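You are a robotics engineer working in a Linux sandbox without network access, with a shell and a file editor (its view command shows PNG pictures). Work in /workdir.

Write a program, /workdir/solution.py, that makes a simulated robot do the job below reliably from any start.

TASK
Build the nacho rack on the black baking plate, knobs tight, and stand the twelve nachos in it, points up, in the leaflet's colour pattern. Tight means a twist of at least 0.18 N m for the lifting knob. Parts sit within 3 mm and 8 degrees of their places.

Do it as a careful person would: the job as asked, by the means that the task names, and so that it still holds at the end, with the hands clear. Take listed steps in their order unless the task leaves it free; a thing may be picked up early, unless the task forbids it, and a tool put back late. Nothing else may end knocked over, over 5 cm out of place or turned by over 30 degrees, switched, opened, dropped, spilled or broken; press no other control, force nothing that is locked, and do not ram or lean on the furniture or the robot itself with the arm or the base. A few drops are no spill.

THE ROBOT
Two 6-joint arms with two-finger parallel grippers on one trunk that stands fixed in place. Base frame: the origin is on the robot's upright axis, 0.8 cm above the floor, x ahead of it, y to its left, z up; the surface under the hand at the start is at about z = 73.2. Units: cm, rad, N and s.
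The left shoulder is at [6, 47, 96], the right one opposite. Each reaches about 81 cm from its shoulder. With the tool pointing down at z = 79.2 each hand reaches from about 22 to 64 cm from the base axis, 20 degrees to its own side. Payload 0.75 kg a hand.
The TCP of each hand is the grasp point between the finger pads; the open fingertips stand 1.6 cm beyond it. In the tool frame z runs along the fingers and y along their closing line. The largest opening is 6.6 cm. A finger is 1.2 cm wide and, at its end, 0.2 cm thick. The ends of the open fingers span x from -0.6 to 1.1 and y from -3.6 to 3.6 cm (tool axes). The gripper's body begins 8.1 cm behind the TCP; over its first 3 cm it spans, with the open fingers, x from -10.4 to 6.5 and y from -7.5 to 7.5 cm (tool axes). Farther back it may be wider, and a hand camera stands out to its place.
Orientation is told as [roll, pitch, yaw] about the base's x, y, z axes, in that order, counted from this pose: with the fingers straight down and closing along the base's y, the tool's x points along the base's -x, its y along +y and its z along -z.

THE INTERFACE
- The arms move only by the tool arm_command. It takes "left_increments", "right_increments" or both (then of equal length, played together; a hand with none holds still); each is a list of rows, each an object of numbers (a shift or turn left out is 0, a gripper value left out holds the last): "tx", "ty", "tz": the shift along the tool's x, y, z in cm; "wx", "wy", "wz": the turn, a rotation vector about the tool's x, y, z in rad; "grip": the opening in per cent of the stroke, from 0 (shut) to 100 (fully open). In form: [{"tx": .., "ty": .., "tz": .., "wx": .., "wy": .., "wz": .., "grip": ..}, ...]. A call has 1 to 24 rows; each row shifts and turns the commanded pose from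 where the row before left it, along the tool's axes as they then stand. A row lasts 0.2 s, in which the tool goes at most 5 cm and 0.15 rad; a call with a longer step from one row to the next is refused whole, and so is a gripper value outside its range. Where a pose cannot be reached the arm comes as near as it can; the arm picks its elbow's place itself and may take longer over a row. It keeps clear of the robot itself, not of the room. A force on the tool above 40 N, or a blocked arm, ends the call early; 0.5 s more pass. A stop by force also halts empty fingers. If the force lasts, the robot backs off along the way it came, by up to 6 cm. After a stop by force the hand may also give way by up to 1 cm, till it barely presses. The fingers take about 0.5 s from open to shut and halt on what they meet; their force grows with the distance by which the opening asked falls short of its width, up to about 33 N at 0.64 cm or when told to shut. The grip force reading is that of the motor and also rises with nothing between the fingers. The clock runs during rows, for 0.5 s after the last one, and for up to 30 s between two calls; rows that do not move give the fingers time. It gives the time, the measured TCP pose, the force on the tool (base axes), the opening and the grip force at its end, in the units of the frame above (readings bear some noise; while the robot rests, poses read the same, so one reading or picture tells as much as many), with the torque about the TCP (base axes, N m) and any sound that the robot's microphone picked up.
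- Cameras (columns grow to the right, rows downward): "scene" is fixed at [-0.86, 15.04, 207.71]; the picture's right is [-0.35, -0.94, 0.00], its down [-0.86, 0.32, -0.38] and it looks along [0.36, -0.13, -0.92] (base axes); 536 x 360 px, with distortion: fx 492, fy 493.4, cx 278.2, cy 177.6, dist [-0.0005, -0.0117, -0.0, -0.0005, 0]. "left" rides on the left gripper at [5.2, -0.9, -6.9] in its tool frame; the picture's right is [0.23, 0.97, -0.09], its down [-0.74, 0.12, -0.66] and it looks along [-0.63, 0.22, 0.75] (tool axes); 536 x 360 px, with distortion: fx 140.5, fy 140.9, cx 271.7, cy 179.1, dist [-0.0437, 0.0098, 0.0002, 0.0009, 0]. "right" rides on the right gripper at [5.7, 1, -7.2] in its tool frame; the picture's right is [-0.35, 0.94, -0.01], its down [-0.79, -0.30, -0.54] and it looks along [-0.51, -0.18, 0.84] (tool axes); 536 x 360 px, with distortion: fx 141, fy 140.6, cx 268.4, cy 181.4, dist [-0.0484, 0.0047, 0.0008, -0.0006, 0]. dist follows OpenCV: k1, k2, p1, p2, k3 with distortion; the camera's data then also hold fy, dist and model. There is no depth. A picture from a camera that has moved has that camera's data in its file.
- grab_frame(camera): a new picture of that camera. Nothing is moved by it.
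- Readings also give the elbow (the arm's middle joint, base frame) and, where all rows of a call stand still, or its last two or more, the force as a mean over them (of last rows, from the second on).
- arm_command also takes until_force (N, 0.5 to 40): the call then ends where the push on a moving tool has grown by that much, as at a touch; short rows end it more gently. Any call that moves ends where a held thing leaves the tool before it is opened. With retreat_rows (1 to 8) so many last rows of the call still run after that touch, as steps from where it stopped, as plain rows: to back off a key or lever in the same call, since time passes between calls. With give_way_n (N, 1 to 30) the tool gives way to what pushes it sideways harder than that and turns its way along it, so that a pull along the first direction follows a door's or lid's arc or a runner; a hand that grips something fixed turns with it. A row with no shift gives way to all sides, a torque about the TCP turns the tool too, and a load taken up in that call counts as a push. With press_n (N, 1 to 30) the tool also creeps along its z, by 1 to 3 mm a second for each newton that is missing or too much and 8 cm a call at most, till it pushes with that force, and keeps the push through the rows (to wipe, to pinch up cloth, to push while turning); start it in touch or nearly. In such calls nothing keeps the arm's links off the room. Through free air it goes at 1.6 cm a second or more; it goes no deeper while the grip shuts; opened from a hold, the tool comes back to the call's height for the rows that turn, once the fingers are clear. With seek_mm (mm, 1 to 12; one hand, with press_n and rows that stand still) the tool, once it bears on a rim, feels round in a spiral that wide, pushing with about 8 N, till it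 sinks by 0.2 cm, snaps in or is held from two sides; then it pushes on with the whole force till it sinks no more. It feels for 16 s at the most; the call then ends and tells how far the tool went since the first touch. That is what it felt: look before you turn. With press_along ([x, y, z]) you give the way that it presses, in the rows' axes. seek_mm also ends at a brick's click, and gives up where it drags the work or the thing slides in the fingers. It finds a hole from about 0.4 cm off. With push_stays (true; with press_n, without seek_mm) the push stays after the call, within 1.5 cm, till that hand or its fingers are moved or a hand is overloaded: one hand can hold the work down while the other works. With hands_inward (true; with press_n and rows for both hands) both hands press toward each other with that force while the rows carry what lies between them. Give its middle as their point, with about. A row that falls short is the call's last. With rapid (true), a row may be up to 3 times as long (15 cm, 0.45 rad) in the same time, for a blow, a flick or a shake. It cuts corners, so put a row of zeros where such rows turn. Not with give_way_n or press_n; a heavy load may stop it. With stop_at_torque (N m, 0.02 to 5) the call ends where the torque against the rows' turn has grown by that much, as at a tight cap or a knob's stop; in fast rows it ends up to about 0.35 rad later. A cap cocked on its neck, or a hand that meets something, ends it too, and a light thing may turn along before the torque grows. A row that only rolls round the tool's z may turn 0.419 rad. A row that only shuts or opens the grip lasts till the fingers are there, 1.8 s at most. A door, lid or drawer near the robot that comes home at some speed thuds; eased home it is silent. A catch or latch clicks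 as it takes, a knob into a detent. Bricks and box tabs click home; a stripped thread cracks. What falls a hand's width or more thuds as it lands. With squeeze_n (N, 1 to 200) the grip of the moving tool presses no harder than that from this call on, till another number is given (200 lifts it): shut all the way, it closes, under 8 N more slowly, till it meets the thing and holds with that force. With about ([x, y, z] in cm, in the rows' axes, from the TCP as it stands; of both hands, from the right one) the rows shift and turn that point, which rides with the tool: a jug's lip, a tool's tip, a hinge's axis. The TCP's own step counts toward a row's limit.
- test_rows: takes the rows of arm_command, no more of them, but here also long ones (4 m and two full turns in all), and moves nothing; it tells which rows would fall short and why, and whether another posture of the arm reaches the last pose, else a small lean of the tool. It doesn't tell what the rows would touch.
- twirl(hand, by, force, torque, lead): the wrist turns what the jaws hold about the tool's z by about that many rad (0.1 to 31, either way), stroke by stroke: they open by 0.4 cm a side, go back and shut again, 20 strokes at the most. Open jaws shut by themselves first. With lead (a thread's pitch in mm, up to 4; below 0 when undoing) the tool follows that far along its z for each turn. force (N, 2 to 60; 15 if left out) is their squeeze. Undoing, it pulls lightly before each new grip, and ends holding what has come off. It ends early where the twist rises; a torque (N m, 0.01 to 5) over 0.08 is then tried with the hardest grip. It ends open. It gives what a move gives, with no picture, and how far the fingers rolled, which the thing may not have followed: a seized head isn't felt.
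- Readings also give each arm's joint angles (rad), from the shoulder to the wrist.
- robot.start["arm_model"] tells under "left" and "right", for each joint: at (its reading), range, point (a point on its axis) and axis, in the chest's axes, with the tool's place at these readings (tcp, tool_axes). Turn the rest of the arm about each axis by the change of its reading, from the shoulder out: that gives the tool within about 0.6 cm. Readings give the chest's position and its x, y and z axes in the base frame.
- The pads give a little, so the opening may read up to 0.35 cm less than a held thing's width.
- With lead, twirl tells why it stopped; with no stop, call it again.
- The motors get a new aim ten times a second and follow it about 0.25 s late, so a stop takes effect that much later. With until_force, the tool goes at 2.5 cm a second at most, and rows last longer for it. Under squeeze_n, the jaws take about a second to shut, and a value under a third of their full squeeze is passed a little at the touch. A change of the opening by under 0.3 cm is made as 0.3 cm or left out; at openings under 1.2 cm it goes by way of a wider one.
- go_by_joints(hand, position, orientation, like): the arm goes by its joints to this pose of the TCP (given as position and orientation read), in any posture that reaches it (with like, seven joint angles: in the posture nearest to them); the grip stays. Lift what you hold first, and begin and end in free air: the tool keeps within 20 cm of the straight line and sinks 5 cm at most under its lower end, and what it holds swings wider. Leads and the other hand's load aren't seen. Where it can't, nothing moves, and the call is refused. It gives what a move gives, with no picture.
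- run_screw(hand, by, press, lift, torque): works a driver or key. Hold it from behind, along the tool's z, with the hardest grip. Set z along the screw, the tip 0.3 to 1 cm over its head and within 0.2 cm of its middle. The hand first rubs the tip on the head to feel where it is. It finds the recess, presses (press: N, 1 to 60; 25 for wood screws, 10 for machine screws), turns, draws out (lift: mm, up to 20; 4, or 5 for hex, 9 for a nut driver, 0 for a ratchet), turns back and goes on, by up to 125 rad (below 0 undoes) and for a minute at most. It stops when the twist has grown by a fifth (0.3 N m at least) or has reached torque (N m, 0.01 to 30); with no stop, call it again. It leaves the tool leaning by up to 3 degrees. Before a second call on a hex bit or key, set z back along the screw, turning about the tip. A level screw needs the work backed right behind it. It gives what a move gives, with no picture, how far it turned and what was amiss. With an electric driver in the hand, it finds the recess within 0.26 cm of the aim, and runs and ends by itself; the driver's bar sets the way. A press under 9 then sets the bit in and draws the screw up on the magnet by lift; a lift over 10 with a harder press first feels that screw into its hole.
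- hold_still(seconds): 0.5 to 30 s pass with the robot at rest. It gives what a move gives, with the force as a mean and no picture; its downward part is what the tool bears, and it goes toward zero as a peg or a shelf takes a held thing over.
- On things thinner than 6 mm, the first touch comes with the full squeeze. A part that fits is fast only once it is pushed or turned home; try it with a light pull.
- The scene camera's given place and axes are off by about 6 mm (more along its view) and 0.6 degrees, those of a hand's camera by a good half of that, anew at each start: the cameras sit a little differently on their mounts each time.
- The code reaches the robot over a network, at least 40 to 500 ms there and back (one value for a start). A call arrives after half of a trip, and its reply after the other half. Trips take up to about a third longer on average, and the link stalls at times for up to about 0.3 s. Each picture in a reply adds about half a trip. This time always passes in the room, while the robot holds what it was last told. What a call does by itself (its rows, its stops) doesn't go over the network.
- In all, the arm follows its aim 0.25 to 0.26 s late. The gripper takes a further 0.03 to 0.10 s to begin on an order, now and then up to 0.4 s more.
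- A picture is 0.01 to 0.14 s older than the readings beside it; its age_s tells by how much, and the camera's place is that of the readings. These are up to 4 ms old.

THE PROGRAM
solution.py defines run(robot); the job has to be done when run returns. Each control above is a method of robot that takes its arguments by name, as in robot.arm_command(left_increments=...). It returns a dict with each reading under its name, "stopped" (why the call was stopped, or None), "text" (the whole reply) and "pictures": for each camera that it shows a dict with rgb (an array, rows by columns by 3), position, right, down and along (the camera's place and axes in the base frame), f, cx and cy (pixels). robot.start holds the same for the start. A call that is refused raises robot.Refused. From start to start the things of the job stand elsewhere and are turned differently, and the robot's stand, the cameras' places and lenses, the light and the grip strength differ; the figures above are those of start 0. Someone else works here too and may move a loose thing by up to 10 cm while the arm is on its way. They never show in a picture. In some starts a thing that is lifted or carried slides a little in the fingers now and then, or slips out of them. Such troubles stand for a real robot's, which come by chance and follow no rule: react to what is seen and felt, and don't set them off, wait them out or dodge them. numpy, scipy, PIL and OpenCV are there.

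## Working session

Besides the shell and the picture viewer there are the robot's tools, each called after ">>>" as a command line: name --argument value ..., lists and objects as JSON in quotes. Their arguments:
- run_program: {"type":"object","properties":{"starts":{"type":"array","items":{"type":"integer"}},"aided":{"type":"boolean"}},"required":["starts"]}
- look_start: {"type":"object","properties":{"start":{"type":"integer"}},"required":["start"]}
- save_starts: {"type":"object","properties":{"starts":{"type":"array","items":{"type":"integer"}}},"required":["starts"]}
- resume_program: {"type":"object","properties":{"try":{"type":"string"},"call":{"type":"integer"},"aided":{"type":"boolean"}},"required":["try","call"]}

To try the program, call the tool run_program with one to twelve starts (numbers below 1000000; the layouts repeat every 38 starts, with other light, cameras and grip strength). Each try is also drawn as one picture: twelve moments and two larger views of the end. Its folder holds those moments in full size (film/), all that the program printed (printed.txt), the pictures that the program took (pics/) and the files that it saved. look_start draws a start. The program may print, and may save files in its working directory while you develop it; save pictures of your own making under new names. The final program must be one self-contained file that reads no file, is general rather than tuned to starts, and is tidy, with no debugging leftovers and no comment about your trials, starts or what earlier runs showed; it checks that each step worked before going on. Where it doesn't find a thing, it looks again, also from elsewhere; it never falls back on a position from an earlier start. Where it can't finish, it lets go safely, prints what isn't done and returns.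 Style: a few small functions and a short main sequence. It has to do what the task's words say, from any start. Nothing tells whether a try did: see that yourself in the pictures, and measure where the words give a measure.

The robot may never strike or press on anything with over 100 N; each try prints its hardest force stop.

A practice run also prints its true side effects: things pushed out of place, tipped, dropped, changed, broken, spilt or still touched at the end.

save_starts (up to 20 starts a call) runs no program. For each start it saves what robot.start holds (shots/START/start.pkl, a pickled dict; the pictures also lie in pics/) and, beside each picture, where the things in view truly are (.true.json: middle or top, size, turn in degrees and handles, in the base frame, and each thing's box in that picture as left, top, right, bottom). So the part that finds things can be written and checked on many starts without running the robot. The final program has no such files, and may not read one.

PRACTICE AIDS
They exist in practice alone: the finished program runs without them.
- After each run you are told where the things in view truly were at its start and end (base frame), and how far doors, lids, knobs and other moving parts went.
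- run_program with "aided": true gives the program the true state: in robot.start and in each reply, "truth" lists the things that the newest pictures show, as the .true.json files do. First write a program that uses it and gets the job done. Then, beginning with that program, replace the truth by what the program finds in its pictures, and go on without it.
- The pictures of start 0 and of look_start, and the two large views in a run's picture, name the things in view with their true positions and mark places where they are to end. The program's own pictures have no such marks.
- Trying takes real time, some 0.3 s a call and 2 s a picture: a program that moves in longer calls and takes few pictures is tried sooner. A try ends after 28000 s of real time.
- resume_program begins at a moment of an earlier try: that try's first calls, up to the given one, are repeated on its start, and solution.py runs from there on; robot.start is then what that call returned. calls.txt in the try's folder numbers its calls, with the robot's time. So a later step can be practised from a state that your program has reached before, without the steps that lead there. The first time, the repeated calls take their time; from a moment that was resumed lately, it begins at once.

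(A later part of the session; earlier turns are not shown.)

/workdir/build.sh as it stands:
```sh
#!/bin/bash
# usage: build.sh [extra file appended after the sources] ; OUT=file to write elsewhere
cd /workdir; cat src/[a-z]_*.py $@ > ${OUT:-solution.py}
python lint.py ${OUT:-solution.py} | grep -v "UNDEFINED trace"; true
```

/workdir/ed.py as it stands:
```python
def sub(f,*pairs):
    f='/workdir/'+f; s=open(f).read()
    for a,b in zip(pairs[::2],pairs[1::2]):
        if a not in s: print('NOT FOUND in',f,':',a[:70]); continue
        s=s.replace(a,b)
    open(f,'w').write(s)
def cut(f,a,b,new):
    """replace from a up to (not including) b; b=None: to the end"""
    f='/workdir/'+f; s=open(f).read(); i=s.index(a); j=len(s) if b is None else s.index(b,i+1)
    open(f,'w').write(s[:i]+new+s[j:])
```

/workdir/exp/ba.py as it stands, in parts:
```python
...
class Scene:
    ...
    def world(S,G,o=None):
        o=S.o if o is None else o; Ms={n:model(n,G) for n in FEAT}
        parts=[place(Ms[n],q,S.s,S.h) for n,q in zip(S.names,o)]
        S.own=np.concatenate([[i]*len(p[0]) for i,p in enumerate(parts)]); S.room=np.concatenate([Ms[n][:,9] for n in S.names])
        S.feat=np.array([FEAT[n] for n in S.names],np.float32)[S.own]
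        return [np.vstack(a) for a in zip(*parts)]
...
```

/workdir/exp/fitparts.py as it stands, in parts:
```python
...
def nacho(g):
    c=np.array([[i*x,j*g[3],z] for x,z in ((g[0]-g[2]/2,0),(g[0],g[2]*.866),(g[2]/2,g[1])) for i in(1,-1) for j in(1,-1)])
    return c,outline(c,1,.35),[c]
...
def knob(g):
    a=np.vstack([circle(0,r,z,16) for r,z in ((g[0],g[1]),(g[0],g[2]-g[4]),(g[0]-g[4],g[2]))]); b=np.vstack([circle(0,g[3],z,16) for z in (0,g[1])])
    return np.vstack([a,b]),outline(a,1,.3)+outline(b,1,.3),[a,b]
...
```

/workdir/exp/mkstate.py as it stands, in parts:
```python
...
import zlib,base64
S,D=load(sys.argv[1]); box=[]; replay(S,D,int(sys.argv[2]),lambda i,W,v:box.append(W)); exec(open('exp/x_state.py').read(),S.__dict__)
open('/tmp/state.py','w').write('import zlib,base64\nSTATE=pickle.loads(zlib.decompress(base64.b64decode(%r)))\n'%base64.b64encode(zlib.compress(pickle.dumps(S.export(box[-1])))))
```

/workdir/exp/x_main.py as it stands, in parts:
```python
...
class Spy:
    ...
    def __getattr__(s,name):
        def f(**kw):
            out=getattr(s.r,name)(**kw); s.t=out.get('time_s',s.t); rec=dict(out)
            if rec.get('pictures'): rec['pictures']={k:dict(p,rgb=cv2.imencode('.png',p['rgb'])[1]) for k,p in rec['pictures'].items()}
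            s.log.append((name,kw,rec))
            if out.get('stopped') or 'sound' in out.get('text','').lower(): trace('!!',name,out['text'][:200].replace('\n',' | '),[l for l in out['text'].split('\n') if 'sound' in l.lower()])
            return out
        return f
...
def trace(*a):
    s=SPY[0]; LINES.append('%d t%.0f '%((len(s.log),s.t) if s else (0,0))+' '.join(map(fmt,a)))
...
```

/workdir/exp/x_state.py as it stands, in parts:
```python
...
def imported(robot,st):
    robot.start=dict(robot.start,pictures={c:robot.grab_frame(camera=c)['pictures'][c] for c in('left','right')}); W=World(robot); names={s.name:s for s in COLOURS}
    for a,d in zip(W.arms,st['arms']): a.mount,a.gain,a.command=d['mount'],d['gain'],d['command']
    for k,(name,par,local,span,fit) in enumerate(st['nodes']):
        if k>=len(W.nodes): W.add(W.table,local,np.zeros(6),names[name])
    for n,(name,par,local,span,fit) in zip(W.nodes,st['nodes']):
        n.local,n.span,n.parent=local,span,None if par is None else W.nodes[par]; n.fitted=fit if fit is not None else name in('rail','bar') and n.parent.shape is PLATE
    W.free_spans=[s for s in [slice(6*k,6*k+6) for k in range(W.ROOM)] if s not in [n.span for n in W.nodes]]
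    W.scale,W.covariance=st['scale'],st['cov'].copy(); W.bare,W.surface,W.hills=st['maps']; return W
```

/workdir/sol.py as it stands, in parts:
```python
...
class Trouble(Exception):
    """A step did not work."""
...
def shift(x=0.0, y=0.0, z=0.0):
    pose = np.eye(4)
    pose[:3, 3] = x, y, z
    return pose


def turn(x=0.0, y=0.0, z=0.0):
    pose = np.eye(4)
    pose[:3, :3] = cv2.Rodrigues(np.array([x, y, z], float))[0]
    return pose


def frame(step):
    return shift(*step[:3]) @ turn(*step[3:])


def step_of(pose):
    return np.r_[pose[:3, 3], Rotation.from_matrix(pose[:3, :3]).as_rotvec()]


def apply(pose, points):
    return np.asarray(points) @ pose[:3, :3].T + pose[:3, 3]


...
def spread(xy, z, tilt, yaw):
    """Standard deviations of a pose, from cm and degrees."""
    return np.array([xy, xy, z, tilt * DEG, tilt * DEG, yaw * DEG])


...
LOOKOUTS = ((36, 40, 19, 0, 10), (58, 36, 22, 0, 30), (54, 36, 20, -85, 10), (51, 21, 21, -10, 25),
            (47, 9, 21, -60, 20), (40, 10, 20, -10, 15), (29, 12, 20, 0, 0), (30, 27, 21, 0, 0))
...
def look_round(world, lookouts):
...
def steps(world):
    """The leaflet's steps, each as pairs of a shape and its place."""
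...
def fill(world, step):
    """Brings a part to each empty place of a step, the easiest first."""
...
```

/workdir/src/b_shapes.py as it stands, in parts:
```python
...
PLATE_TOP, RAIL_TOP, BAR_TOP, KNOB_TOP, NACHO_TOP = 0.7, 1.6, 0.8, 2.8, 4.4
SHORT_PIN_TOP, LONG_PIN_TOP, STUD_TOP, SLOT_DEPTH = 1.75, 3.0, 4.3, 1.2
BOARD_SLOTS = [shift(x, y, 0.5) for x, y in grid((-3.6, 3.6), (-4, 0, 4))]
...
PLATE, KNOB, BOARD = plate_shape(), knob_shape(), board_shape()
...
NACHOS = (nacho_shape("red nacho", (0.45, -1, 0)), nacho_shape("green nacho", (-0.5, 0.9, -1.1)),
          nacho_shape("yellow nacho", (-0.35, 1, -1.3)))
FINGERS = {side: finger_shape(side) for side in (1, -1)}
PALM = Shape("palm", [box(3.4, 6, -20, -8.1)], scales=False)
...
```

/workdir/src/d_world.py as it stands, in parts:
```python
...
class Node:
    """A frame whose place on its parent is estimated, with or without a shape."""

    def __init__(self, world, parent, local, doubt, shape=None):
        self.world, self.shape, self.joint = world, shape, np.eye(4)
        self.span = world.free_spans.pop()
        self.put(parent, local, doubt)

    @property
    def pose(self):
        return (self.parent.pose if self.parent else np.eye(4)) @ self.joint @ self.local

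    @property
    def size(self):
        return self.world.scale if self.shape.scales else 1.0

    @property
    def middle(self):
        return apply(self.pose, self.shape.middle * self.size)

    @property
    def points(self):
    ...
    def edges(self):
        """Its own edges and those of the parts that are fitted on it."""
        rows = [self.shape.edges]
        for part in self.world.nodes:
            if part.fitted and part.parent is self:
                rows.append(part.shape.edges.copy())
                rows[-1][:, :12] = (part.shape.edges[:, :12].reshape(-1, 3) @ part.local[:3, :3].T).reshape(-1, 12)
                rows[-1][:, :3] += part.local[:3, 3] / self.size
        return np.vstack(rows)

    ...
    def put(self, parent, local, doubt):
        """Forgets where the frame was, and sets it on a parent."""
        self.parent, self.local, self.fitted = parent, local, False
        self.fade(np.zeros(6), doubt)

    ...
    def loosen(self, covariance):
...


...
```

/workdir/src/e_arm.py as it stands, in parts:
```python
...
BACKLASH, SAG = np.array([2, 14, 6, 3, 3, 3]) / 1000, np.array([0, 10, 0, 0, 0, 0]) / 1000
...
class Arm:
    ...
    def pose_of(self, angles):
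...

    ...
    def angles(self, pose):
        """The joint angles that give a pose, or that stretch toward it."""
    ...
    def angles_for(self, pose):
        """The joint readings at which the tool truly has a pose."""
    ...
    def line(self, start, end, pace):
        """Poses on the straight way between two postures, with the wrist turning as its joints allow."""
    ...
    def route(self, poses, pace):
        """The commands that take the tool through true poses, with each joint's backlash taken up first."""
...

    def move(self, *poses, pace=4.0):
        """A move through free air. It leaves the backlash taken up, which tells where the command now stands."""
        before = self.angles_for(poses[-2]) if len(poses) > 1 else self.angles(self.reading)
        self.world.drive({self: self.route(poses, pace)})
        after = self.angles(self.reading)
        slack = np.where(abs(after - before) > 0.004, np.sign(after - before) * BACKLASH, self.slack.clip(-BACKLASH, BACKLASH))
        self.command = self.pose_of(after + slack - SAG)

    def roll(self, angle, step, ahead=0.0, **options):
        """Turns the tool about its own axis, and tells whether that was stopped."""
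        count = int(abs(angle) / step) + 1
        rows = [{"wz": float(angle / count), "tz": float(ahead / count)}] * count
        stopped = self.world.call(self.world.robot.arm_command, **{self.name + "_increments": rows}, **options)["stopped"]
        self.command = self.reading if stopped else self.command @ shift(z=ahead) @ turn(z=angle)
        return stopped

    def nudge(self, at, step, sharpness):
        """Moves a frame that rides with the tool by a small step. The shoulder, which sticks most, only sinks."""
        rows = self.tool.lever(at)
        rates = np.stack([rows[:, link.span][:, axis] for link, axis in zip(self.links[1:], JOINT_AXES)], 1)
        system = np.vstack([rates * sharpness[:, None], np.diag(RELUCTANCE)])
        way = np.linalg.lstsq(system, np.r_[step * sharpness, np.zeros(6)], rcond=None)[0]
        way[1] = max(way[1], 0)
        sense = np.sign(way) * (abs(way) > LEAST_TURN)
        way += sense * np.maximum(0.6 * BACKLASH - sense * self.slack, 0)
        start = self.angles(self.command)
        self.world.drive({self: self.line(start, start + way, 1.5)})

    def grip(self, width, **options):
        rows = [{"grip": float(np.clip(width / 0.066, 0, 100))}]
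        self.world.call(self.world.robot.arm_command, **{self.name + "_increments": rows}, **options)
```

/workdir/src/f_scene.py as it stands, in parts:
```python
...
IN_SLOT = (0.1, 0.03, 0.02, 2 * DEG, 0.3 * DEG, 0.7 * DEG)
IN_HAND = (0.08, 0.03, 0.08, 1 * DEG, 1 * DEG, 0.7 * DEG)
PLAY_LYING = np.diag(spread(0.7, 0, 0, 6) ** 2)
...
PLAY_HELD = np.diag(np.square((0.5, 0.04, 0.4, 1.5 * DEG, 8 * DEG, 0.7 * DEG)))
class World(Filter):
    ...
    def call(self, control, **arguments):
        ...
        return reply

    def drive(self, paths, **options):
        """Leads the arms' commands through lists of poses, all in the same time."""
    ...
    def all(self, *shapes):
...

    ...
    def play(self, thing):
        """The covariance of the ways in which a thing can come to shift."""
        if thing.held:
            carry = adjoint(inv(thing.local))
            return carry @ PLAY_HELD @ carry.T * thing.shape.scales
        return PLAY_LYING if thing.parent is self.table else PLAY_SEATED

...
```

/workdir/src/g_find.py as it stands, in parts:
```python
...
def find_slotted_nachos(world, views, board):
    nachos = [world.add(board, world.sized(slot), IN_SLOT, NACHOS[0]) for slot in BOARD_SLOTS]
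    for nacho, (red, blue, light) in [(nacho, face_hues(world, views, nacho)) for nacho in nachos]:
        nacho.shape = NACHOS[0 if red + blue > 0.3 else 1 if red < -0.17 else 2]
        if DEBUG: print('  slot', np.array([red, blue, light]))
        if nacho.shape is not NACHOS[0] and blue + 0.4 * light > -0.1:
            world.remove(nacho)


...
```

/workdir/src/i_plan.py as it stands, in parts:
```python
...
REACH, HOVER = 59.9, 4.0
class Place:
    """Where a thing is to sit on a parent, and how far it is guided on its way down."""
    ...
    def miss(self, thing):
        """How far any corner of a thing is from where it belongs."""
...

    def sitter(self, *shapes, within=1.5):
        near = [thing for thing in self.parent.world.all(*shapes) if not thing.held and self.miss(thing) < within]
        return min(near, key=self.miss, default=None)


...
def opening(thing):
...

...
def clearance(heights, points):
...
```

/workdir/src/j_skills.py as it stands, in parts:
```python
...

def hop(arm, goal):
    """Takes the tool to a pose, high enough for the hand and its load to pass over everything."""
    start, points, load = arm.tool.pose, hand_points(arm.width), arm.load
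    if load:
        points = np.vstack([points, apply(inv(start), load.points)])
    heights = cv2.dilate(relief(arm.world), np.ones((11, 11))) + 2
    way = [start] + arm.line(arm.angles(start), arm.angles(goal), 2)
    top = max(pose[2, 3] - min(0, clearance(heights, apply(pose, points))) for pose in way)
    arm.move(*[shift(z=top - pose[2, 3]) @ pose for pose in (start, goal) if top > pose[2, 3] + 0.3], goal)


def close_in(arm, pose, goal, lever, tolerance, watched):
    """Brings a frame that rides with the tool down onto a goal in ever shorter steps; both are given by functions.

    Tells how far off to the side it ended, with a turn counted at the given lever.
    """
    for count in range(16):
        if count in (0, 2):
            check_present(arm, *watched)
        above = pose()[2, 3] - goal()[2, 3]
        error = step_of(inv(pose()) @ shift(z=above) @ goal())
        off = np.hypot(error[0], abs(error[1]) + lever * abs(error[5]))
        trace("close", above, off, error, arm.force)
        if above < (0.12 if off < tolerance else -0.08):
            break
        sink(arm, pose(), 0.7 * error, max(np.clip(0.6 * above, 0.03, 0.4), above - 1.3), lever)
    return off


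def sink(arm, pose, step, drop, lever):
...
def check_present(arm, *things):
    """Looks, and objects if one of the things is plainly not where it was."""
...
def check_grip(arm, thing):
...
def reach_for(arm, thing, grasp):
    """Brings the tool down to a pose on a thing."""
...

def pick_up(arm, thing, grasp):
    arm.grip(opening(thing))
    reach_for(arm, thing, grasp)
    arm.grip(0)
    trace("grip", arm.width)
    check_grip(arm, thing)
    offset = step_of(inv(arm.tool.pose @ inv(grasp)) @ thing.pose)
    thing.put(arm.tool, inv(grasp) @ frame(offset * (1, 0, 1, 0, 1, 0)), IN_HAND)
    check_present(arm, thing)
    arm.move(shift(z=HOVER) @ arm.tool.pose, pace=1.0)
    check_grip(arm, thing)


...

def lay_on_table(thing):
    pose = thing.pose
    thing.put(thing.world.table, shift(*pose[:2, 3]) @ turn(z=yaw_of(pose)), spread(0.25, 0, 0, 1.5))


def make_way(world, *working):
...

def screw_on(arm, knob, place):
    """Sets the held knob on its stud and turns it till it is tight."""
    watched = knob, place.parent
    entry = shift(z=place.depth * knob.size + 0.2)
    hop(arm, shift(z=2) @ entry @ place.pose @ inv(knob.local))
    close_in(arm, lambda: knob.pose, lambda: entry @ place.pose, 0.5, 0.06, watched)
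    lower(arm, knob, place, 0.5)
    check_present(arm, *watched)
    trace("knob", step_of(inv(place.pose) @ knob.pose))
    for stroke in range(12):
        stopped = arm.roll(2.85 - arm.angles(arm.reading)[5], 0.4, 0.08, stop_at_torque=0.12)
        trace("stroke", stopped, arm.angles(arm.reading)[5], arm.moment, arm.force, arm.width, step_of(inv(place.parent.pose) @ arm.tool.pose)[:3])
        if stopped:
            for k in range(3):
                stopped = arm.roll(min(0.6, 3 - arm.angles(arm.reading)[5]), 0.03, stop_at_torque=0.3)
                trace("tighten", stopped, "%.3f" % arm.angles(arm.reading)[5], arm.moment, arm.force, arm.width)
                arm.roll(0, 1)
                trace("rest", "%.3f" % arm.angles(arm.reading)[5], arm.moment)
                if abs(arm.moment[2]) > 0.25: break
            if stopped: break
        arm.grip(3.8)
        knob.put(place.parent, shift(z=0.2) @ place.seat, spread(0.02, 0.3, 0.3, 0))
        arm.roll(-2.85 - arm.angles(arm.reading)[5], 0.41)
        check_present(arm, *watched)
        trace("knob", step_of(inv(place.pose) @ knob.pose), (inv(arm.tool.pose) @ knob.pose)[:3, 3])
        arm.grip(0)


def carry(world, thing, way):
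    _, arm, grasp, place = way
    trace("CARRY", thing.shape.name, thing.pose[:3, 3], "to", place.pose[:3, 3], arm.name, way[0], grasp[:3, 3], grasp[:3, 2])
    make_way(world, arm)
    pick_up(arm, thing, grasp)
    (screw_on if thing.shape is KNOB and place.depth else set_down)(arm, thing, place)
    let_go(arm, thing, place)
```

```bash
cd /workdir && cp -r src src_ctx3 && python - <<'E'
from ed import *
sub('src/b_shapes.py','= 1.75, 3.0, 4.3, 1.2','= 1.75, 3.0, 4.3, 0.9',
'FINGERS = {side','''# In the hand and in the rack, nachos are seen against white, grey and black.
TINTS_ON_GREY = dict(zip(NACHOS, ((1, -0.9, 0), (0, 0.9, -1), (0.5, 0.45, -1))))
FINGERS = {side''')
sub('src/d_world.py','''        """Its own edges and those of the parts that are fitted on it."""
        rows = [self.shape.edges]
        for part in self.world.nodes:
            if part.fitted and part.parent is self:''','''        """Its own edges and those of the rack's parts that are fitted on it."""
        rows = [self.shape.edges.copy()]
        if self.shape in NACHOS and self.parent.shape in (PALM, PLATE):
            rows[0][:, 13:] = TINTS_ON_GREY[self.shape]
        for part in self.world.nodes:
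            if part.fitted and part.parent is self and part.shape not in NACHOS:''')
cut('src/e_arm.py','    def move(self','    def roll(','''    def anchor(self, before):
        """Joints that have turned freely have their backlash taken up, which tells where the command now stands."""
        after = self.angles(self.reading)
        slack = np.where(abs(after - before) > 0.0035, np.sign(after - before), self.slack).clip(-BACKLASH, BACKLASH)
        self.command = self.pose_of(after + slack - SAG)

    def move(self, *poses, pace=4.0):
        before = self.angles_for(poses[-2]) if len(poses) > 1 else self.angles(self.reading)
        self.world.drive({self: self.route(poses, pace)})
        self.anchor(before)

    def ease(self):
        """Takes the command back to where the arm is, so that it presses on nothing."""
        self.world.drive({self: self.line(self.angles(self.command), self.angles(self.reading) - SAG, 4)})

''')
sub('src/e_arm.py','''        way[1] = max(way[1], 0)
''','''        way[1] = max(way[1], 0)
        way /= max(1, abs(way).max() / 0.1)
''')
sub('src/f_scene.py','''            return carry @ PLAY_HELD @ carry.T * thing.shape.scales''','''            return carry @ PLAY_HELD @ carry.T * thing.shape.scales''')
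sub('src/g_find.py','''        nacho.shape = NACHOS[0 if red + blue > 0.3 else 1 if red < -0.17 else 2]
''','''        nacho.shape, nacho.fitted = NACHOS[0 if red + blue > 0.3 else 1 if red < -0.17 else 2], True
''')
sub('src/i_plan.py','''    def sitter(self, *shapes, within=1.5):
        near = [thing for thing in self.parent.world.all(*shapes) if not thing.held and self.miss(thing) < within]
        return min(near, key=self.miss, default=None)''','''    def sitter(self, *shapes):
        return next((thing for thing in self.parent.world.all(*shapes) if thing.fitted and self.miss(thing) < 1), None)''')
sub('src/j_skills.py','''    top = max(pose[2, 3] - min(0, clearance(heights, apply(pose, points))) for pose in way)
''','''    top = max(goal[2, 3] + 2, *(pose[2, 3] - min(0, clearance(heights, apply(pose, points))) for pose in way))
''','''        sink(arm, pose(), 0.7 * error, max(np.clip(0.6 * above, 0.03, 0.4), above - 1.3), lever)
''','''        before = arm.angles(arm.reading)
        sink(arm, pose(), 0.7 * error, max(np.clip(0.6 * above, 0.03, 0.4), above - 1.3), lever)
        if arm.force[2] > FIRM:
            break
        arm.anchor(before)
''','''def hop(''','''# Upward forces, friction included, at which the hand counts as touching and as pressing.
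LIGHT, FIRM = 5, 8


def hop(''')
cut('src/j_skills.py','def pick_up','def lay_on_table','''def take(arm, thing, grasp):
    arm.grip(opening(thing))
    reach_for(arm, thing, grasp)
    arm.grip(0, squeeze_n=200)
    trace("grip", arm.width)
    check_grip(arm, thing)
    offset = step_of(inv(arm.tool.pose @ inv(grasp)) @ thing.pose)
    thing.put(arm.tool, inv(grasp) @ frame(offset * (1, 0, 1, 0, 1, 0)), IN_HAND)


def lower(arm, thing, place, lever):
    """Goes on down till the thing is home or bears on something, and tells whether it has gone in."""
    for _ in range(16):
        above = thing.pose[2, 3] - place.pose[2, 3]
        error = step_of(inv(thing.pose) @ shift(z=above) @ place.pose)
        entered = above < place.depth * thing.size - 0.45
        trace("lower", above, error, arm.force)
        if above < 0.08 or arm.force[2] > (FIRM if entered else LIGHT):
            break
        sink(arm, thing.pose, 0.7 * error, min(above + 0.05, 0.5 if entered else 0.3), lever)
    return above < (0.75 if thing.shape is KNOB else 0.35)


def feel_in(arm):
    """Rubs the held thing round on the rim of its place till it sinks in."""
    down = (-arm.tool.pose[2, :3]).tolist()
    reply = arm.send([{}] * 3, press_n=6, seek_mm=4, press_along=down)
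    arm.command = arm.reading
    trace("seek", reply["stopped"], arm.force)


def set_down(arm, thing, place):
    """Lowers the held thing onto a place, and lifts it for a new try where it does not go in."""
    lever = 0.5 if thing.shape is KNOB else max(2, thing.shape.radius - 1)
    watched = [node for node in (thing, place.parent) if node.shape]
    entry = shift(z=place.depth * thing.size + 0.2)
    hop(arm, shift(z=2) @ entry @ place.pose @ inv(thing.local))
    for _ in range(6):
        check_grip(arm, thing)
        off = close_in(arm, lambda: thing.pose, lambda: entry @ place.pose, lever, 0.08 if place.depth else 1, watched)
        if off < 0.2 or not place.depth:
            if lower(arm, thing, place, lever) or not place.depth:
                return
            feel_in(arm)
            check_present(arm, *watched)
            if lower(arm, thing, place, lever):
                return
        arm.move(*[shift(z=height) @ entry @ place.pose @ inv(thing.local) for height in (3, 1.6)], pace=1.0)
    raise Trouble(f"the {thing.shape.name} does not go into its place")


def twist(arm):
    """Twists a seated knob bit by bit, and tells whether it has come to stand well over the twist that is asked."""
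    arm.grip(0, squeeze_n=200)
    for _ in range(25):
        if arm.roll(0.03, 1) or arm.rolled > 2.95:
            break
        trace("twist", "%.3f" % arm.rolled, arm.moment, arm.force, arm.width)
        if arm.moment[2] > 0.34:
            return True
    return False


def tighten(arm, knob, place):
    """Runs the held knob down its stud stroke by stroke, with a grip that slips before the thread can strip."""
    for _ in range(12):
        arm.grip(0, squeeze_n=14)
        check_grip(arm, knob)
        stopped = arm.roll(2.6 - arm.rolled, 0.4, ahead=0.08, stop_at_torque=0.1)
        trace("stroke", bool(stopped), arm.rolled, arm.moment, arm.force, arm.width, step_of(inv(place.pose) @ arm.tool.pose)[:3])
        if stopped and twist(arm):
            return
        arm.ease()
        arm.grip(3.8)
        knob.put(place.parent, shift(z=0.2) @ place.seat, spread(0.02, 0.3, 0.3, 0))
        arm.roll(-2.85 - arm.rolled, 0.41)
        check_present(arm, knob, place.parent)
        trace("knob", step_of(inv(place.pose) @ knob.pose), (inv(arm.tool.pose) @ knob.pose)[:3, 3])
    raise Trouble("a knob does not get tight")


def let_go(arm, thing, place):
    arm.ease()
    arm.grip(opening(thing))
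    if place.depth:
        thing.put(place.parent, place.seat, IN_SLOT if thing.shape in NACHOS else spread(0.03, 0.03, 0.1, 0.2))
        place.parent.loosen(PLAY_LYING / 50)
    else:
        lay_on_table(thing)
    thing.fitted = thing.shape in NACHOS
    arm.move(shift(z=HOVER) @ arm.tool.pose, pace=1.0)
    check_present(arm, thing)
    trace("left", place.miss(thing), step_of(inv(place.pose) @ thing.pose))
    if place.depth and place.miss(thing) < 0.25:
        thing.put(place.parent, place.seat, np.zeros(6))
        thing.fitted = True


''')
cut('src/j_skills.py','def screw_on',None,'''def carry(world, thing, way):
    _, arm, grasp, place = way
    trace("CARRY", thing.shape.name, thing.pose[:3, 3], "to", place.pose[:3, 3], arm.name, way[0], grasp[:3, 3], grasp[:3, 2])
    make_way(world, arm)
    if not thing.held:
        take(arm, thing, grasp)
    if thing.shape is not KNOB or place.miss(thing) > 1:
        arm.move(shift(z=HOVER) @ arm.tool.pose, pace=1.0)
        set_down(arm, thing, place)
    if thing.shape is KNOB and place.depth:
        tighten(arm, thing, place)
    let_go(arm, thing, place)


''')
cut('src/e_arm.py','    def roll(','    def nudge','''    def send(self, rows, **options):
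        return self.world.call(self.world.robot.arm_command, **{self.name + "_increments": rows}, **options)

    def roll(self, angle, step, ahead=0.0, **options):
        """Turns the tool about its own axis, and tells whether that was stopped."""
        count = int(abs(angle) / step) + 1
        stopped = self.send([{"wz": float(angle / count), "tz": ahead / count}] * count, **options)["stopped"]
        self.command = self.reading if stopped else self.command @ shift(z=ahead) @ turn(z=angle)
        return stopped

''')
cut('src/e_arm.py','    def grip(',None,'''    def grip(self, width, **options):
        self.send([{"grip": float(np.clip(width / 0.066, 0, 100))}], **options)


''')
sub('src/e_arm.py','''    @property
    def slack(''','''    @property
    def rolled(self):
        return self.angles(self.reading)[5]

    @property
    def slack(''')
sub('exp/x_state.py',"n.fitted=fit if fit is not None else name in('rail','bar') and n.parent.shape is PLATE","n.fitted=fit if fit is not None else name in('rail','bar') and n.parent.shape is PLATE or bool(n.parent and n.parent.shape is BOARD)")
sub('exp/x_main.py',"trace('!!',name,out['text'][:200].replace('\\n',' | '),","trace('!!',out.get('stopped'),")
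E
cat > exp/x_res.py <<'E'
def job(robot):
    global lower
    W=imported(robot,STATE); real=lower; offs=[(0,.3),(0,-.3),(.45,0),(-.4,.25),(0,.45),(0,0)]; seen=[]
    def low(arm,thing,place,lever):
        if thing.shape in NACHOS and thing not in seen:
            o=offs[len(seen)]; seen.append(thing); place=Place(place.parent,shift(*o)@place.local,place.depth); trace('OFFSET',o)
            for k in range(3): sink(arm,thing.pose,.7*step_of(inv(thing.pose)@place.pose)*(1,1,0,1,1,1),0,lever)
        return real(arm,thing,place,lever)
    lower=low
    for step in list(steps(W))[2:5]: fill(W,step)
    make_way(W)
    for a in W.arms: a.grip(6.6)
    look_round(W,LOOKOUTS)
E
python exp/mkstate.py 012_start1 370; ./build.sh exp/x_main.py exp/x_state.py /tmp/state.py exp/x_res.py
```

```text
(no output)
```

>>> resume_program --try "012_start1" --call 370 --aided true

```text
start 1: the program ran to its end; ended at 769 s after 149 calls; force stops 0; side effects: none; picture: runs/016_start1/film.png
truly, at the start (base frame, cm): baking plate middle [54.6, -0.2, 77.0], turned -81.0 degrees; slotted rail middle [28.5, 16.4, 75.6], turned -85.0 degrees; slotted rail middle [33.8, -11.1, 75.6], turned -97.0 degrees; slotted rail middle [36.2, 14.3, 75.6], turned 100.0 degrees; slotted rail middle [40.3, -9.9, 75.6], turned 82.0 degrees; clamp bar middle [41.1, 44.8, 75.2], turned -3.0 degrees; clamp bar middle [42.0, -27.7, 75.2], turned -75.0 degrees; spinach nacho middle [56.7, -27.1, 77.6], turned -87.0 degrees; spinach nacho middle [60.8, -26.8, 77.6], turned -87.0 degrees; spinach nacho middle [49.5, 28.7, 77.6], turned 98.0 degrees; spinach nacho middle [64.9, -26.6, 77.6], turned 93.0 degrees; beetroot nacho middle [50.5, 21.4, 77.6], turned 98.0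 degrees; beetroot nacho middle [45.5, 28.1, 77.6], turned -82.0 degrees; beetroot nacho middle [46.5, 20.8, 77.6], turned 99.0 degrees; beetroot nacho middle [53.5, 29.3, 77.6], turned 99.0 degrees; corn nacho middle [64.4, -19.2, 77.6], turned 94.0 degrees
truly, at the end (base frame, cm): baking plate middle [40.5, 1.9, 77.0], turned -78.0 degrees; slotted rail middle [34.9, 0.6, 76.4], turned -78.0 degrees; slotted rail middle [38.7, 1.4, 76.4], turned -78.0 degrees; slotted rail middle [42.4, 2.2, 76.4], turned 102.0 degrees; slotted rail middle [46.2, 3.0, 76.4], turned 102.0 degrees; clamp bar middle [38.5, 11.7, 77.6], turned -78.0 degrees; clamp bar middle [42.7, -7.9, 77.6], turned -78.0 degrees; spinach nacho middle [56.7, -27.1, 77.6], turned -87.0 degrees; spinach nacho middle [60.8, -26.8, 77.6], turned -87.0 degrees; spinach nacho middle [49.5, 28.7, 77.6], turned 98.0 degrees; spinach nacho middle [64.9, -26.6, 77.6], turned 93.0 degrees; beetroot nacho middle [50.5, 21.4, 77.6], turned 98.0 degrees; beetroot nacho middle [45.5, 28.1, 77.6], turned -82.0 degrees; beetroot nacho middle [46.5, 20.8, 77.6], turned 99.0 degrees; beetroot nacho middle [53.5, 29.3, 77.6], turned 99.0 degrees; corn nacho middle [64.4, -19.2, 77.6], turned 94.0 degrees
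EXC Trouble('the knob is not in the right hand')
calls 149 t 769 cpu 11
```

```bash
cd /workdir; grep -v "  see" runs/016_start1/trace.txt | cut -c1-170 | grep -v '^ ' | head -130
```

```text
2 t0 CARRY knob [29.47 37.65 74.72] to [39.50 11.33 77.89] left 0.14 [-0.00 0.00 2.93] [0.00 -0.00 -1.00]
5 t532 close 3.97 0.44 [0.22 0.37 0.00 0.46 -0.20 -0.22] [1.10 -0.10 2.50]
6 t534 close 1.40 0.30 [0.29 0.03 0.01 -0.68 -1.31 0.46] [-0.50 -0.60 0.60]
8 t535 close 0.95 0.13 [-0.01 -0.12 0.00 -0.46 -1.18 0.33] [0.50 -0.60 1.60]
9 t537 close 0.63 0.06 [0.02 -0.05 0.00 -0.52 -1.20 -0.34] [-0.20 0.80 2.10]
10 t538 close 0.25 0.07 [-0.02 -0.05 0.00 -0.55 -1.19 -0.36] [-0.10 0.70 1.40]
11 t539 close 0.17 0.29 [-0.23 0.17 -0.00 -0.29 -0.54 -0.03] [1.10 -0.10 2.00]
12 t540 close 0.04 0.10 [-0.08 0.06 -0.00 -0.43 -0.72 -0.04] [0.50 -0.90 1.70]
13 t542 grip 2.48
16 t548 close 1.22 0.68 [0.09 -0.67 0.01 -1.03 -0.76 -0.28] [0.50 -0.20 2.00]
17 t550 close 0.70 0.26 [0.23 -0.12 0.00 -0.60 -0.90 0.13] [-1.00 0.90 1.50]
19 t551 close 0.22 0.03 [0.03 -0.02 0.00 0.10 -0.92 0.13] [-1.40 1.60 1.30]
20 t552 close 0.20 0.12 [-0.12 0.02 -0.00 0.24 -0.57 0.26] [-0.60 -0.30 2.20]
21 t553 close 0.03 0.10 [-0.10 -0.01 -0.00 0.14 -0.51 0.43] [-0.70 2.30 1.50]
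22 t554 close 0.03 0.09 [-0.02 0.09 -0.00 0.08 -0.60 0.66] [0.50 0.00 0.90]
23 t556 close -0.00 0.06 [-0.03 0.05 -0.00 -0.12 -0.49 0.44] [0.30 -1.30 1.80]
23 t556 lower 1.43 [-0.03 0.05 -0.00 -0.12 -0.49 0.44] [0.30 -1.30 1.80]
24 t557 lower 1.20 [0.06 -0.01 0.00 -0.17 -0.66 0.43] [0.40 0.00 1.30]
25 t558 lower 0.94 [0.05 -0.01 0.00 -0.20 -0.70 0.53] [0.40 0.70 2.40]
26 t559 lower 0.51 [0.04 -0.02 0.00 -0.24 -0.74 0.51] [-1.10 -0.30 4.40]
27 t560 lower 0.50 [0.03 -0.02 0.00 -0.24 -0.74 0.51] [-1.90 2.50 10.70]
29 t564 stroke False 2.59 [-0.02 -0.10 0.01] [-8.20 9.20 13.50] 2.52 [-0.13 -0.10 3.37]
33 t570 knob [-0.00 -0.00 0.47 0.23 -0.04 0.00] [0.17 -0.15 2.76]
35 t578 stroke False 2.59 [0.01 -0.12 -0.01] [-2.40 2.40 0.10] 2.56 [-0.30 -0.11 3.27]
39 t584 knob [-0.01 -0.01 0.39 0.01 -0.09 0.00] [0.15 -0.30 2.89]
41 t592 stroke False 2.59 [0.21 0.10 0.03] [1.80 -2.20 6.70] 2.56 [-0.21 -0.10 3.22]
45 t598 knob [-0.01 -0.00 0.31 -0.04 -0.21 0.00] [0.09 -0.22 2.79]
47 t606 stroke False 2.60 [0.21 0.13 0.06] [0.30 -0.20 4.20] 2.56 [-0.29 -0.09 3.11]
51 t612 knob [-0.01 -0.01 0.22 0.31 0.05 0.00] [0.10 -0.09 2.87]
53 t620 stroke False 2.58 [0.08 -0.02 0.09] [1.00 0.40 4.30] 2.56 [-0.17 -0.08 3.04]
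57 t626 knob [-0.01 -0.01 0.12 0.15 -0.04 0.00] [0.08 -0.11 2.84]
59 t634 stroke False 2.59 [0.24 0.03 0.06] [0.90 0.00 4.60] 2.56 [-0.19 -0.09 2.91]
63 t641 knob [-0.01 -0.01 0.06 0.06 -0.12 0.00] [0.05 -0.08 2.80]
65 t646 !! stopped in row 9 (left hand): the torque grew by the amount asked; the commanded pose is now the measured one ()
65 t646 stroke True 0.04 [-0.09 -0.01 -0.21] [-0.30 1.30 -0.20] 2.59 [-0.07 -0.08 2.87]
67 t648 twist 0.034 [0.23 -0.03 -0.02] [2.10 -1.20 -0.30] 2.52
68 t649 twist 0.038 [0.36 -0.20 0.27] [1.30 -1.60 1.20] 2.52
69 t650 twist 0.074 [0.14 -0.45 0.22] [-2.10 1.60 0.00] 2.52
70 t651 twist 0.082 [0.07 -0.07 0.40] [-1.20 -0.20 0.70] 2.48
74 t656 left 0.01 [-0.00 0.01 -0.01 0.01 -0.01 0.00]
74 t656 CARRY knob [59.34 -39.35 74.72] to [42.80 -8.38 77.89] right 0.14 [-0.00 0.00 2.93] [0.00 0.00 -1.00]
78 t666 close 3.76 0.28 [-0.02 -0.26 -0.00 0.21 -0.84 -0.66] [1.90 0.00 2.60]
79 t668 close 0.89 0.36 [0.34 -0.08 0.01 0.57 -2.16 -0.44] [-7.20 -0.60 1.30]
81 t669 close 0.49 0.07 [-0.05 -0.03 -0.00 0.42 -1.30 -0.49] [-4.40 -0.10 1.20]
82 t670 close 0.25 0.10 [-0.03 0.08 -0.00 0.44 -1.51 -0.42] [-6.20 -0.60 0.80]
83 t671 close 0.18 0.28 [-0.28 0.00 -0.00 0.27 -0.81 0.01] [3.50 -0.40 1.10]
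84 t672 close -0.04 0.12 [0.08 0.07 0.00 0.31 -1.60 0.31] [-7.40 -0.70 1.00]
85 t674 grip 2.48
88 t680 close 1.76 0.18 [0.13 0.12 0.00 0.26 -1.11 0.14] [-2.10 -2.50 0.00]
89 t682 close 1.29 0.27 [0.24 0.12 0.01 0.20 -1.61 0.05] [-4.20 -3.80 0.70]
91 t683 close 1.06 0.19 [-0.17 0.10 -0.00 0.15 -0.93 0.14] [-0.50 0.20 0.50]
92 t684 close 0.60 0.06 [-0.05 0.03 -0.00 -0.09 -1.36 0.15] [-1.40 -0.70 1.00]
93 t686 close 0.35 0.13 [-0.13 0.04 -0.00 -0.09 -1.30 0.14] [0.30 0.10 2.20]
94 t687 close 0.08 0.05 [0.02 0.04 0.00 0.02 -1.35 0.24] [-0.10 -0.60 2.00]
94 t687 lower 1.51 [0.02 0.04 0.00 0.02 -1.35 0.24] [-0.10 -0.60 2.00]
95 t688 lower 1.15 [0.14 -0.02 0.00 0.13 -1.81 0.13] [-3.20 -2.40 2.10]
96 t689 lower 0.88 [0.08 -0.01 0.00 0.13 -1.81 0.12] [-3.40 -3.00 1.90]
97 t690 lower 0.49 [0.09 -0.04 0.00 0.12 -1.98 0.12] [-3.20 -3.60 2.00]
98 t691 lower 0.48 [0.07 -0.04 0.00 0.12 -1.87 0.05] [-6.60 -6.40 9.80]
100 t695 stroke False 2.59 [0.03 0.12 0.00] [-7.20 -8.20 9.60] 2.56 [-0.05 0.06 3.26]
104 t701 knob [-0.00 -0.01 0.50 0.02 -0.06 0.00] [-0.08 0.06 3.03]
106 t709 stroke False 2.59 [0.21 -0.07 0.03] [-3.60 -2.80 -0.20] 2.56 [0.28 0.12 3.51]
110 t715 knob [-0.00 -0.01 0.40 0.05 -0.04 -0.00] [-0.23 0.11 3.31]
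112 t721 stroke False 2.59 [0.04 0.20 0.04] [0.80 -0.40 -0.70] 2.56 [0.58 0.16 3.86]
116 t727 knob [-0.00 -0.00 0.31 -0.07 -0.03 -0.00] [-0.50 0.25 4.01]
118 t733 !! stopped in row 6 (right hand): the held thing left the tool; the commanded pose is now the measured one ()
118 t733 stroke True -0.83 [0.11 -0.13 0.00] [-3.30 -3.10 -0.20] 0.00 [0.69 -1.45 4.31]
120 t735 twist -0.811 [-0.08 0.14 0.00] [3.00 2.40 0.30] 0.00
121 t736 twist -0.778 [0.14 -0.14 0.02] [-3.00 -4.20 0.80] 0.00
122 t737 twist -0.752 [0.01 -0.03 0.01] [-2.60 -2.50 1.00] 0.00
123 t738 twist -0.714 [0.15 -0.10 0.03] [-1.10 -1.60 0.70] 0.00
124 t739 twist -0.690 [0.15 -0.12 -0.01] [-1.80 -1.20 -0.60] 0.00
125 t740 twist -0.662 [-0.16 0.07 0.06] [3.80 3.20 0.40] 0.00
126 t742 twist -0.626 [0.12 -0.18 0.00] [-4.00 -4.00 -0.90] 0.00
127 t743 twist -0.599 [-0.10 0.16 0.02] [3.90 3.80 0.50] 0.00
128 t744 twist -0.565 [-0.06 0.13 0.00] [3.20 3.50 0.50] 0.00
129 t745 twist -0.541 [0.13 -0.14 -0.01] [-3.40 -3.60 -0.80] 0.00
130 t746 twist -0.511 [-0.06 0.10 -0.01] [1.50 2.20 0.10] 0.00
131 t747 twist -0.483 [-0.01 -0.03 0.01] [-0.70 -0.80 0.90] 0.00
132 t748 twist -0.442 [0.12 -0.08 -0.01] [-3.60 -3.30 -1.40] 0.00
133 t749 twist -0.420 [-0.01 -0.04 0.02] [-1.50 -0.20 0.50] 0.00
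134 t750 twist -0.387 [-0.06 0.10 0.02] [2.00 1.70 -0.20] 0.00
135 t751 twist -0.358 [-0.09 0.04 0.01] [0.50 0.20 -0.10] 0.00
136 t752 twist -0.329 [0.07 0.03 0.00] [-1.40 -1.60 0.80] 0.00
137 t753 twist -0.297 [-0.03 0.07 0.00] [2.20 1.00 -0.10] 0.00
138 t754 twist -0.267 [0.03 -0.09 0.03] [-1.30 -0.10 -0.40] 0.00
139 t756 twist -0.239 [-0.06 0.09 0.04] [1.80 1.80 0.50] 0.00
140 t757 twist -0.203 [-0.12 0.15 -0.01] [1.70 3.30 -0.40] 0.00
141 t758 twist -0.179 [0.13 -0.10 0.00] [-4.30 -3.90 -1.20] 0.00
142 t759 twist -0.144 [-0.10 0.17 0.01] [1.20 2.50 0.00] 0.00
143 t760 twist -0.119 [-0.06 0.11 -0.03] [0.50 1.60 1.10] 0.00
144 t761 twist -0.084 [0.07 -0.03 0.01] [-1.40 -1.70 -0.30] 0.00
148 t766 knob [-0.00 -0.00 0.32 -0.01 -0.15 0.00] [-1.59 -1.84 3.98]
149 t769 Traceback (most recent call last):
<run_path>.Trouble: the knob is not in the right hand
```

```bash
cd /workdir && python - <<'E'
from ed import *
sub('src/e_arm.py','''        self.world.drive({self: self.line(self.angles(self.command), self.angles(self.reading) - SAG, 4)})
''','''        end = self.angles(self.reading) + self.slack.clip(-BACKLASH / 2, BACKLASH / 2) - SAG
        self.world.drive({self: self.line(self.angles(self.command), end, 4)})
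''')
cut('src/j_skills.py','def twist','def let_go','''def twist(arm):
    """Twists a seated knob bit by bit, and tells whether it has come to stand well over the twist that is asked."""
    arm.grip(0, squeeze_n=200)
    for count in range(25):
        if arm.roll(0.02, 1) or arm.rolled > 2.95 or count > 6 and arm.moment[2] < 0.1:
            break
        trace("twist", "%.3f" % arm.rolled, arm.moment, arm.force, arm.width)
        if arm.moment[2] > 0.33:
            return True
    return False


def tighten(arm, knob, place):
    """Runs the held knob down its stud stroke by stroke, with a grip that slips before the thread can strip."""
    height = norm(knob.local[:3, 3])
    for stroke in range(14):
        arm.grip(0, squeeze_n=14)
        stopped = arm.roll(2.6 - arm.rolled, 0.4, ahead=0.08, stop_at_torque=0.1)
        trace("stroke", bool(stopped), arm.rolled, arm.moment, arm.force, arm.width, step_of(inv(place.pose) @ arm.tool.pose)[:3])
        check_grip(arm, knob)
        if stopped and knob.pose[2, 3] < place.pose[2, 3] + 0.25 and twist(arm):
            return
        if stopped or not stroke:
            arm.ease()
        arm.grip(3.8)
        knob.put(place.parent, shift(z=0.2) @ place.seat, spread(0.02, 0.3, 0.3, 0))
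        arm.roll(-2.85 - arm.rolled, 0.41)
        check_present(arm, knob, place.parent)
        error = apply(knob.pose, (0, 0, height)) - arm.tool.pose[:3, 3]
        trace("knob", step_of(inv(place.pose) @ knob.pose), error)
        if norm(error) > 0.15:
            arm.world.drive({arm: [shift(*error) @ arm.command]})
    raise Trouble("a knob does not get tight")


''')
E
./build.sh exp/x_main.py exp/x_state.py /tmp/state.py exp/x_res.py
```

```text
(no output)
```

>>> resume_program --try "012_start1" --call 370 --aided true

```text
start 1: the program ran to its end; ended at 1194 s after 423 calls; force stops 0; side effects: none; picture: runs/017_start1/film.png
truly, at the start (base frame, cm): baking plate middle [54.6, -0.2, 77.0], turned -81.0 degrees; slotted rail middle [28.5, 16.4, 75.6], turned -85.0 degrees; slotted rail middle [33.8, -11.1, 75.6], turned -97.0 degrees; slotted rail middle [36.2, 14.3, 75.6], turned 100.0 degrees; slotted rail middle [40.3, -9.9, 75.6], turned 82.0 degrees; clamp bar middle [41.1, 44.8, 75.2], turned -3.0 degrees; clamp bar middle [42.0, -27.7, 75.2], turned -75.0 degrees; spinach nacho middle [56.7, -27.1, 77.6], turned -87.0 degrees; spinach nacho middle [60.8, -26.8, 77.6], turned -87.0 degrees; spinach nacho middle [49.5, 28.7, 77.6], turned 98.0 degrees; spinach nacho middle [64.9, -26.6, 77.6], turned 93.0 degrees; beetroot nacho middle [50.5, 21.4, 77.6], turned 98.0 degrees; beetroot nacho middle [45.5, 28.1, 77.6], turned -82.0 degrees; beetroot nacho middle [46.5, 20.8, 77.6], turned 99.0 degrees; beetroot nacho middle [53.5, 29.3, 77.6], turned 99.0 degrees; corn nacho middle [64.4, -19.2, 77.6], turned 94.0 degrees
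truly, at the end (base frame, cm): baking plate middle [40.5, 1.3, 77.0], turned -81.0 degrees; slotted rail middle [34.8, 0.4, 76.4], turned -81.0 degrees; slotted rail middle [38.6, 1.0, 76.4], turned -81.0 degrees; slotted rail middle [42.3, 1.6, 76.4], turned 99.0 degrees; slotted rail middle [46.2, 2.2, 76.4], turned 99.0 degrees; clamp bar middle [38.9, 11.3, 77.6], turned -81.0 degrees; clamp bar middle [42.1, -8.6, 77.6], turned -81.0 degrees; spinach nacho middle [44.3, -3.6, 77.8], turned -80.0 degrees; spinach nacho middle [60.7, -26.9, 77.6], turned -88.0 degrees; spinach nacho middle [46.1, 2.3, 78.4], turned 99.0 degrees; spinach nacho middle [64.8, -26.7, 77.6], turned 92.0 degrees; beetroot nacho middle [42.3, 1.6, 78.4], turned 99.0 degrees; beetroot nacho middle [45.7, 28.2, 77.6], turned -82.0 degrees; beetroot nacho middle [45.3, 8.2, 78.4], turned 99.0 degrees; beetroot nacho middle [53.8, 29.3, 77.6], turned 98.0 degrees; corn nacho middle [64.4, -19.3, 77.6], turned 93.0 degrees
calls 423 t 1194 cpu 18
```

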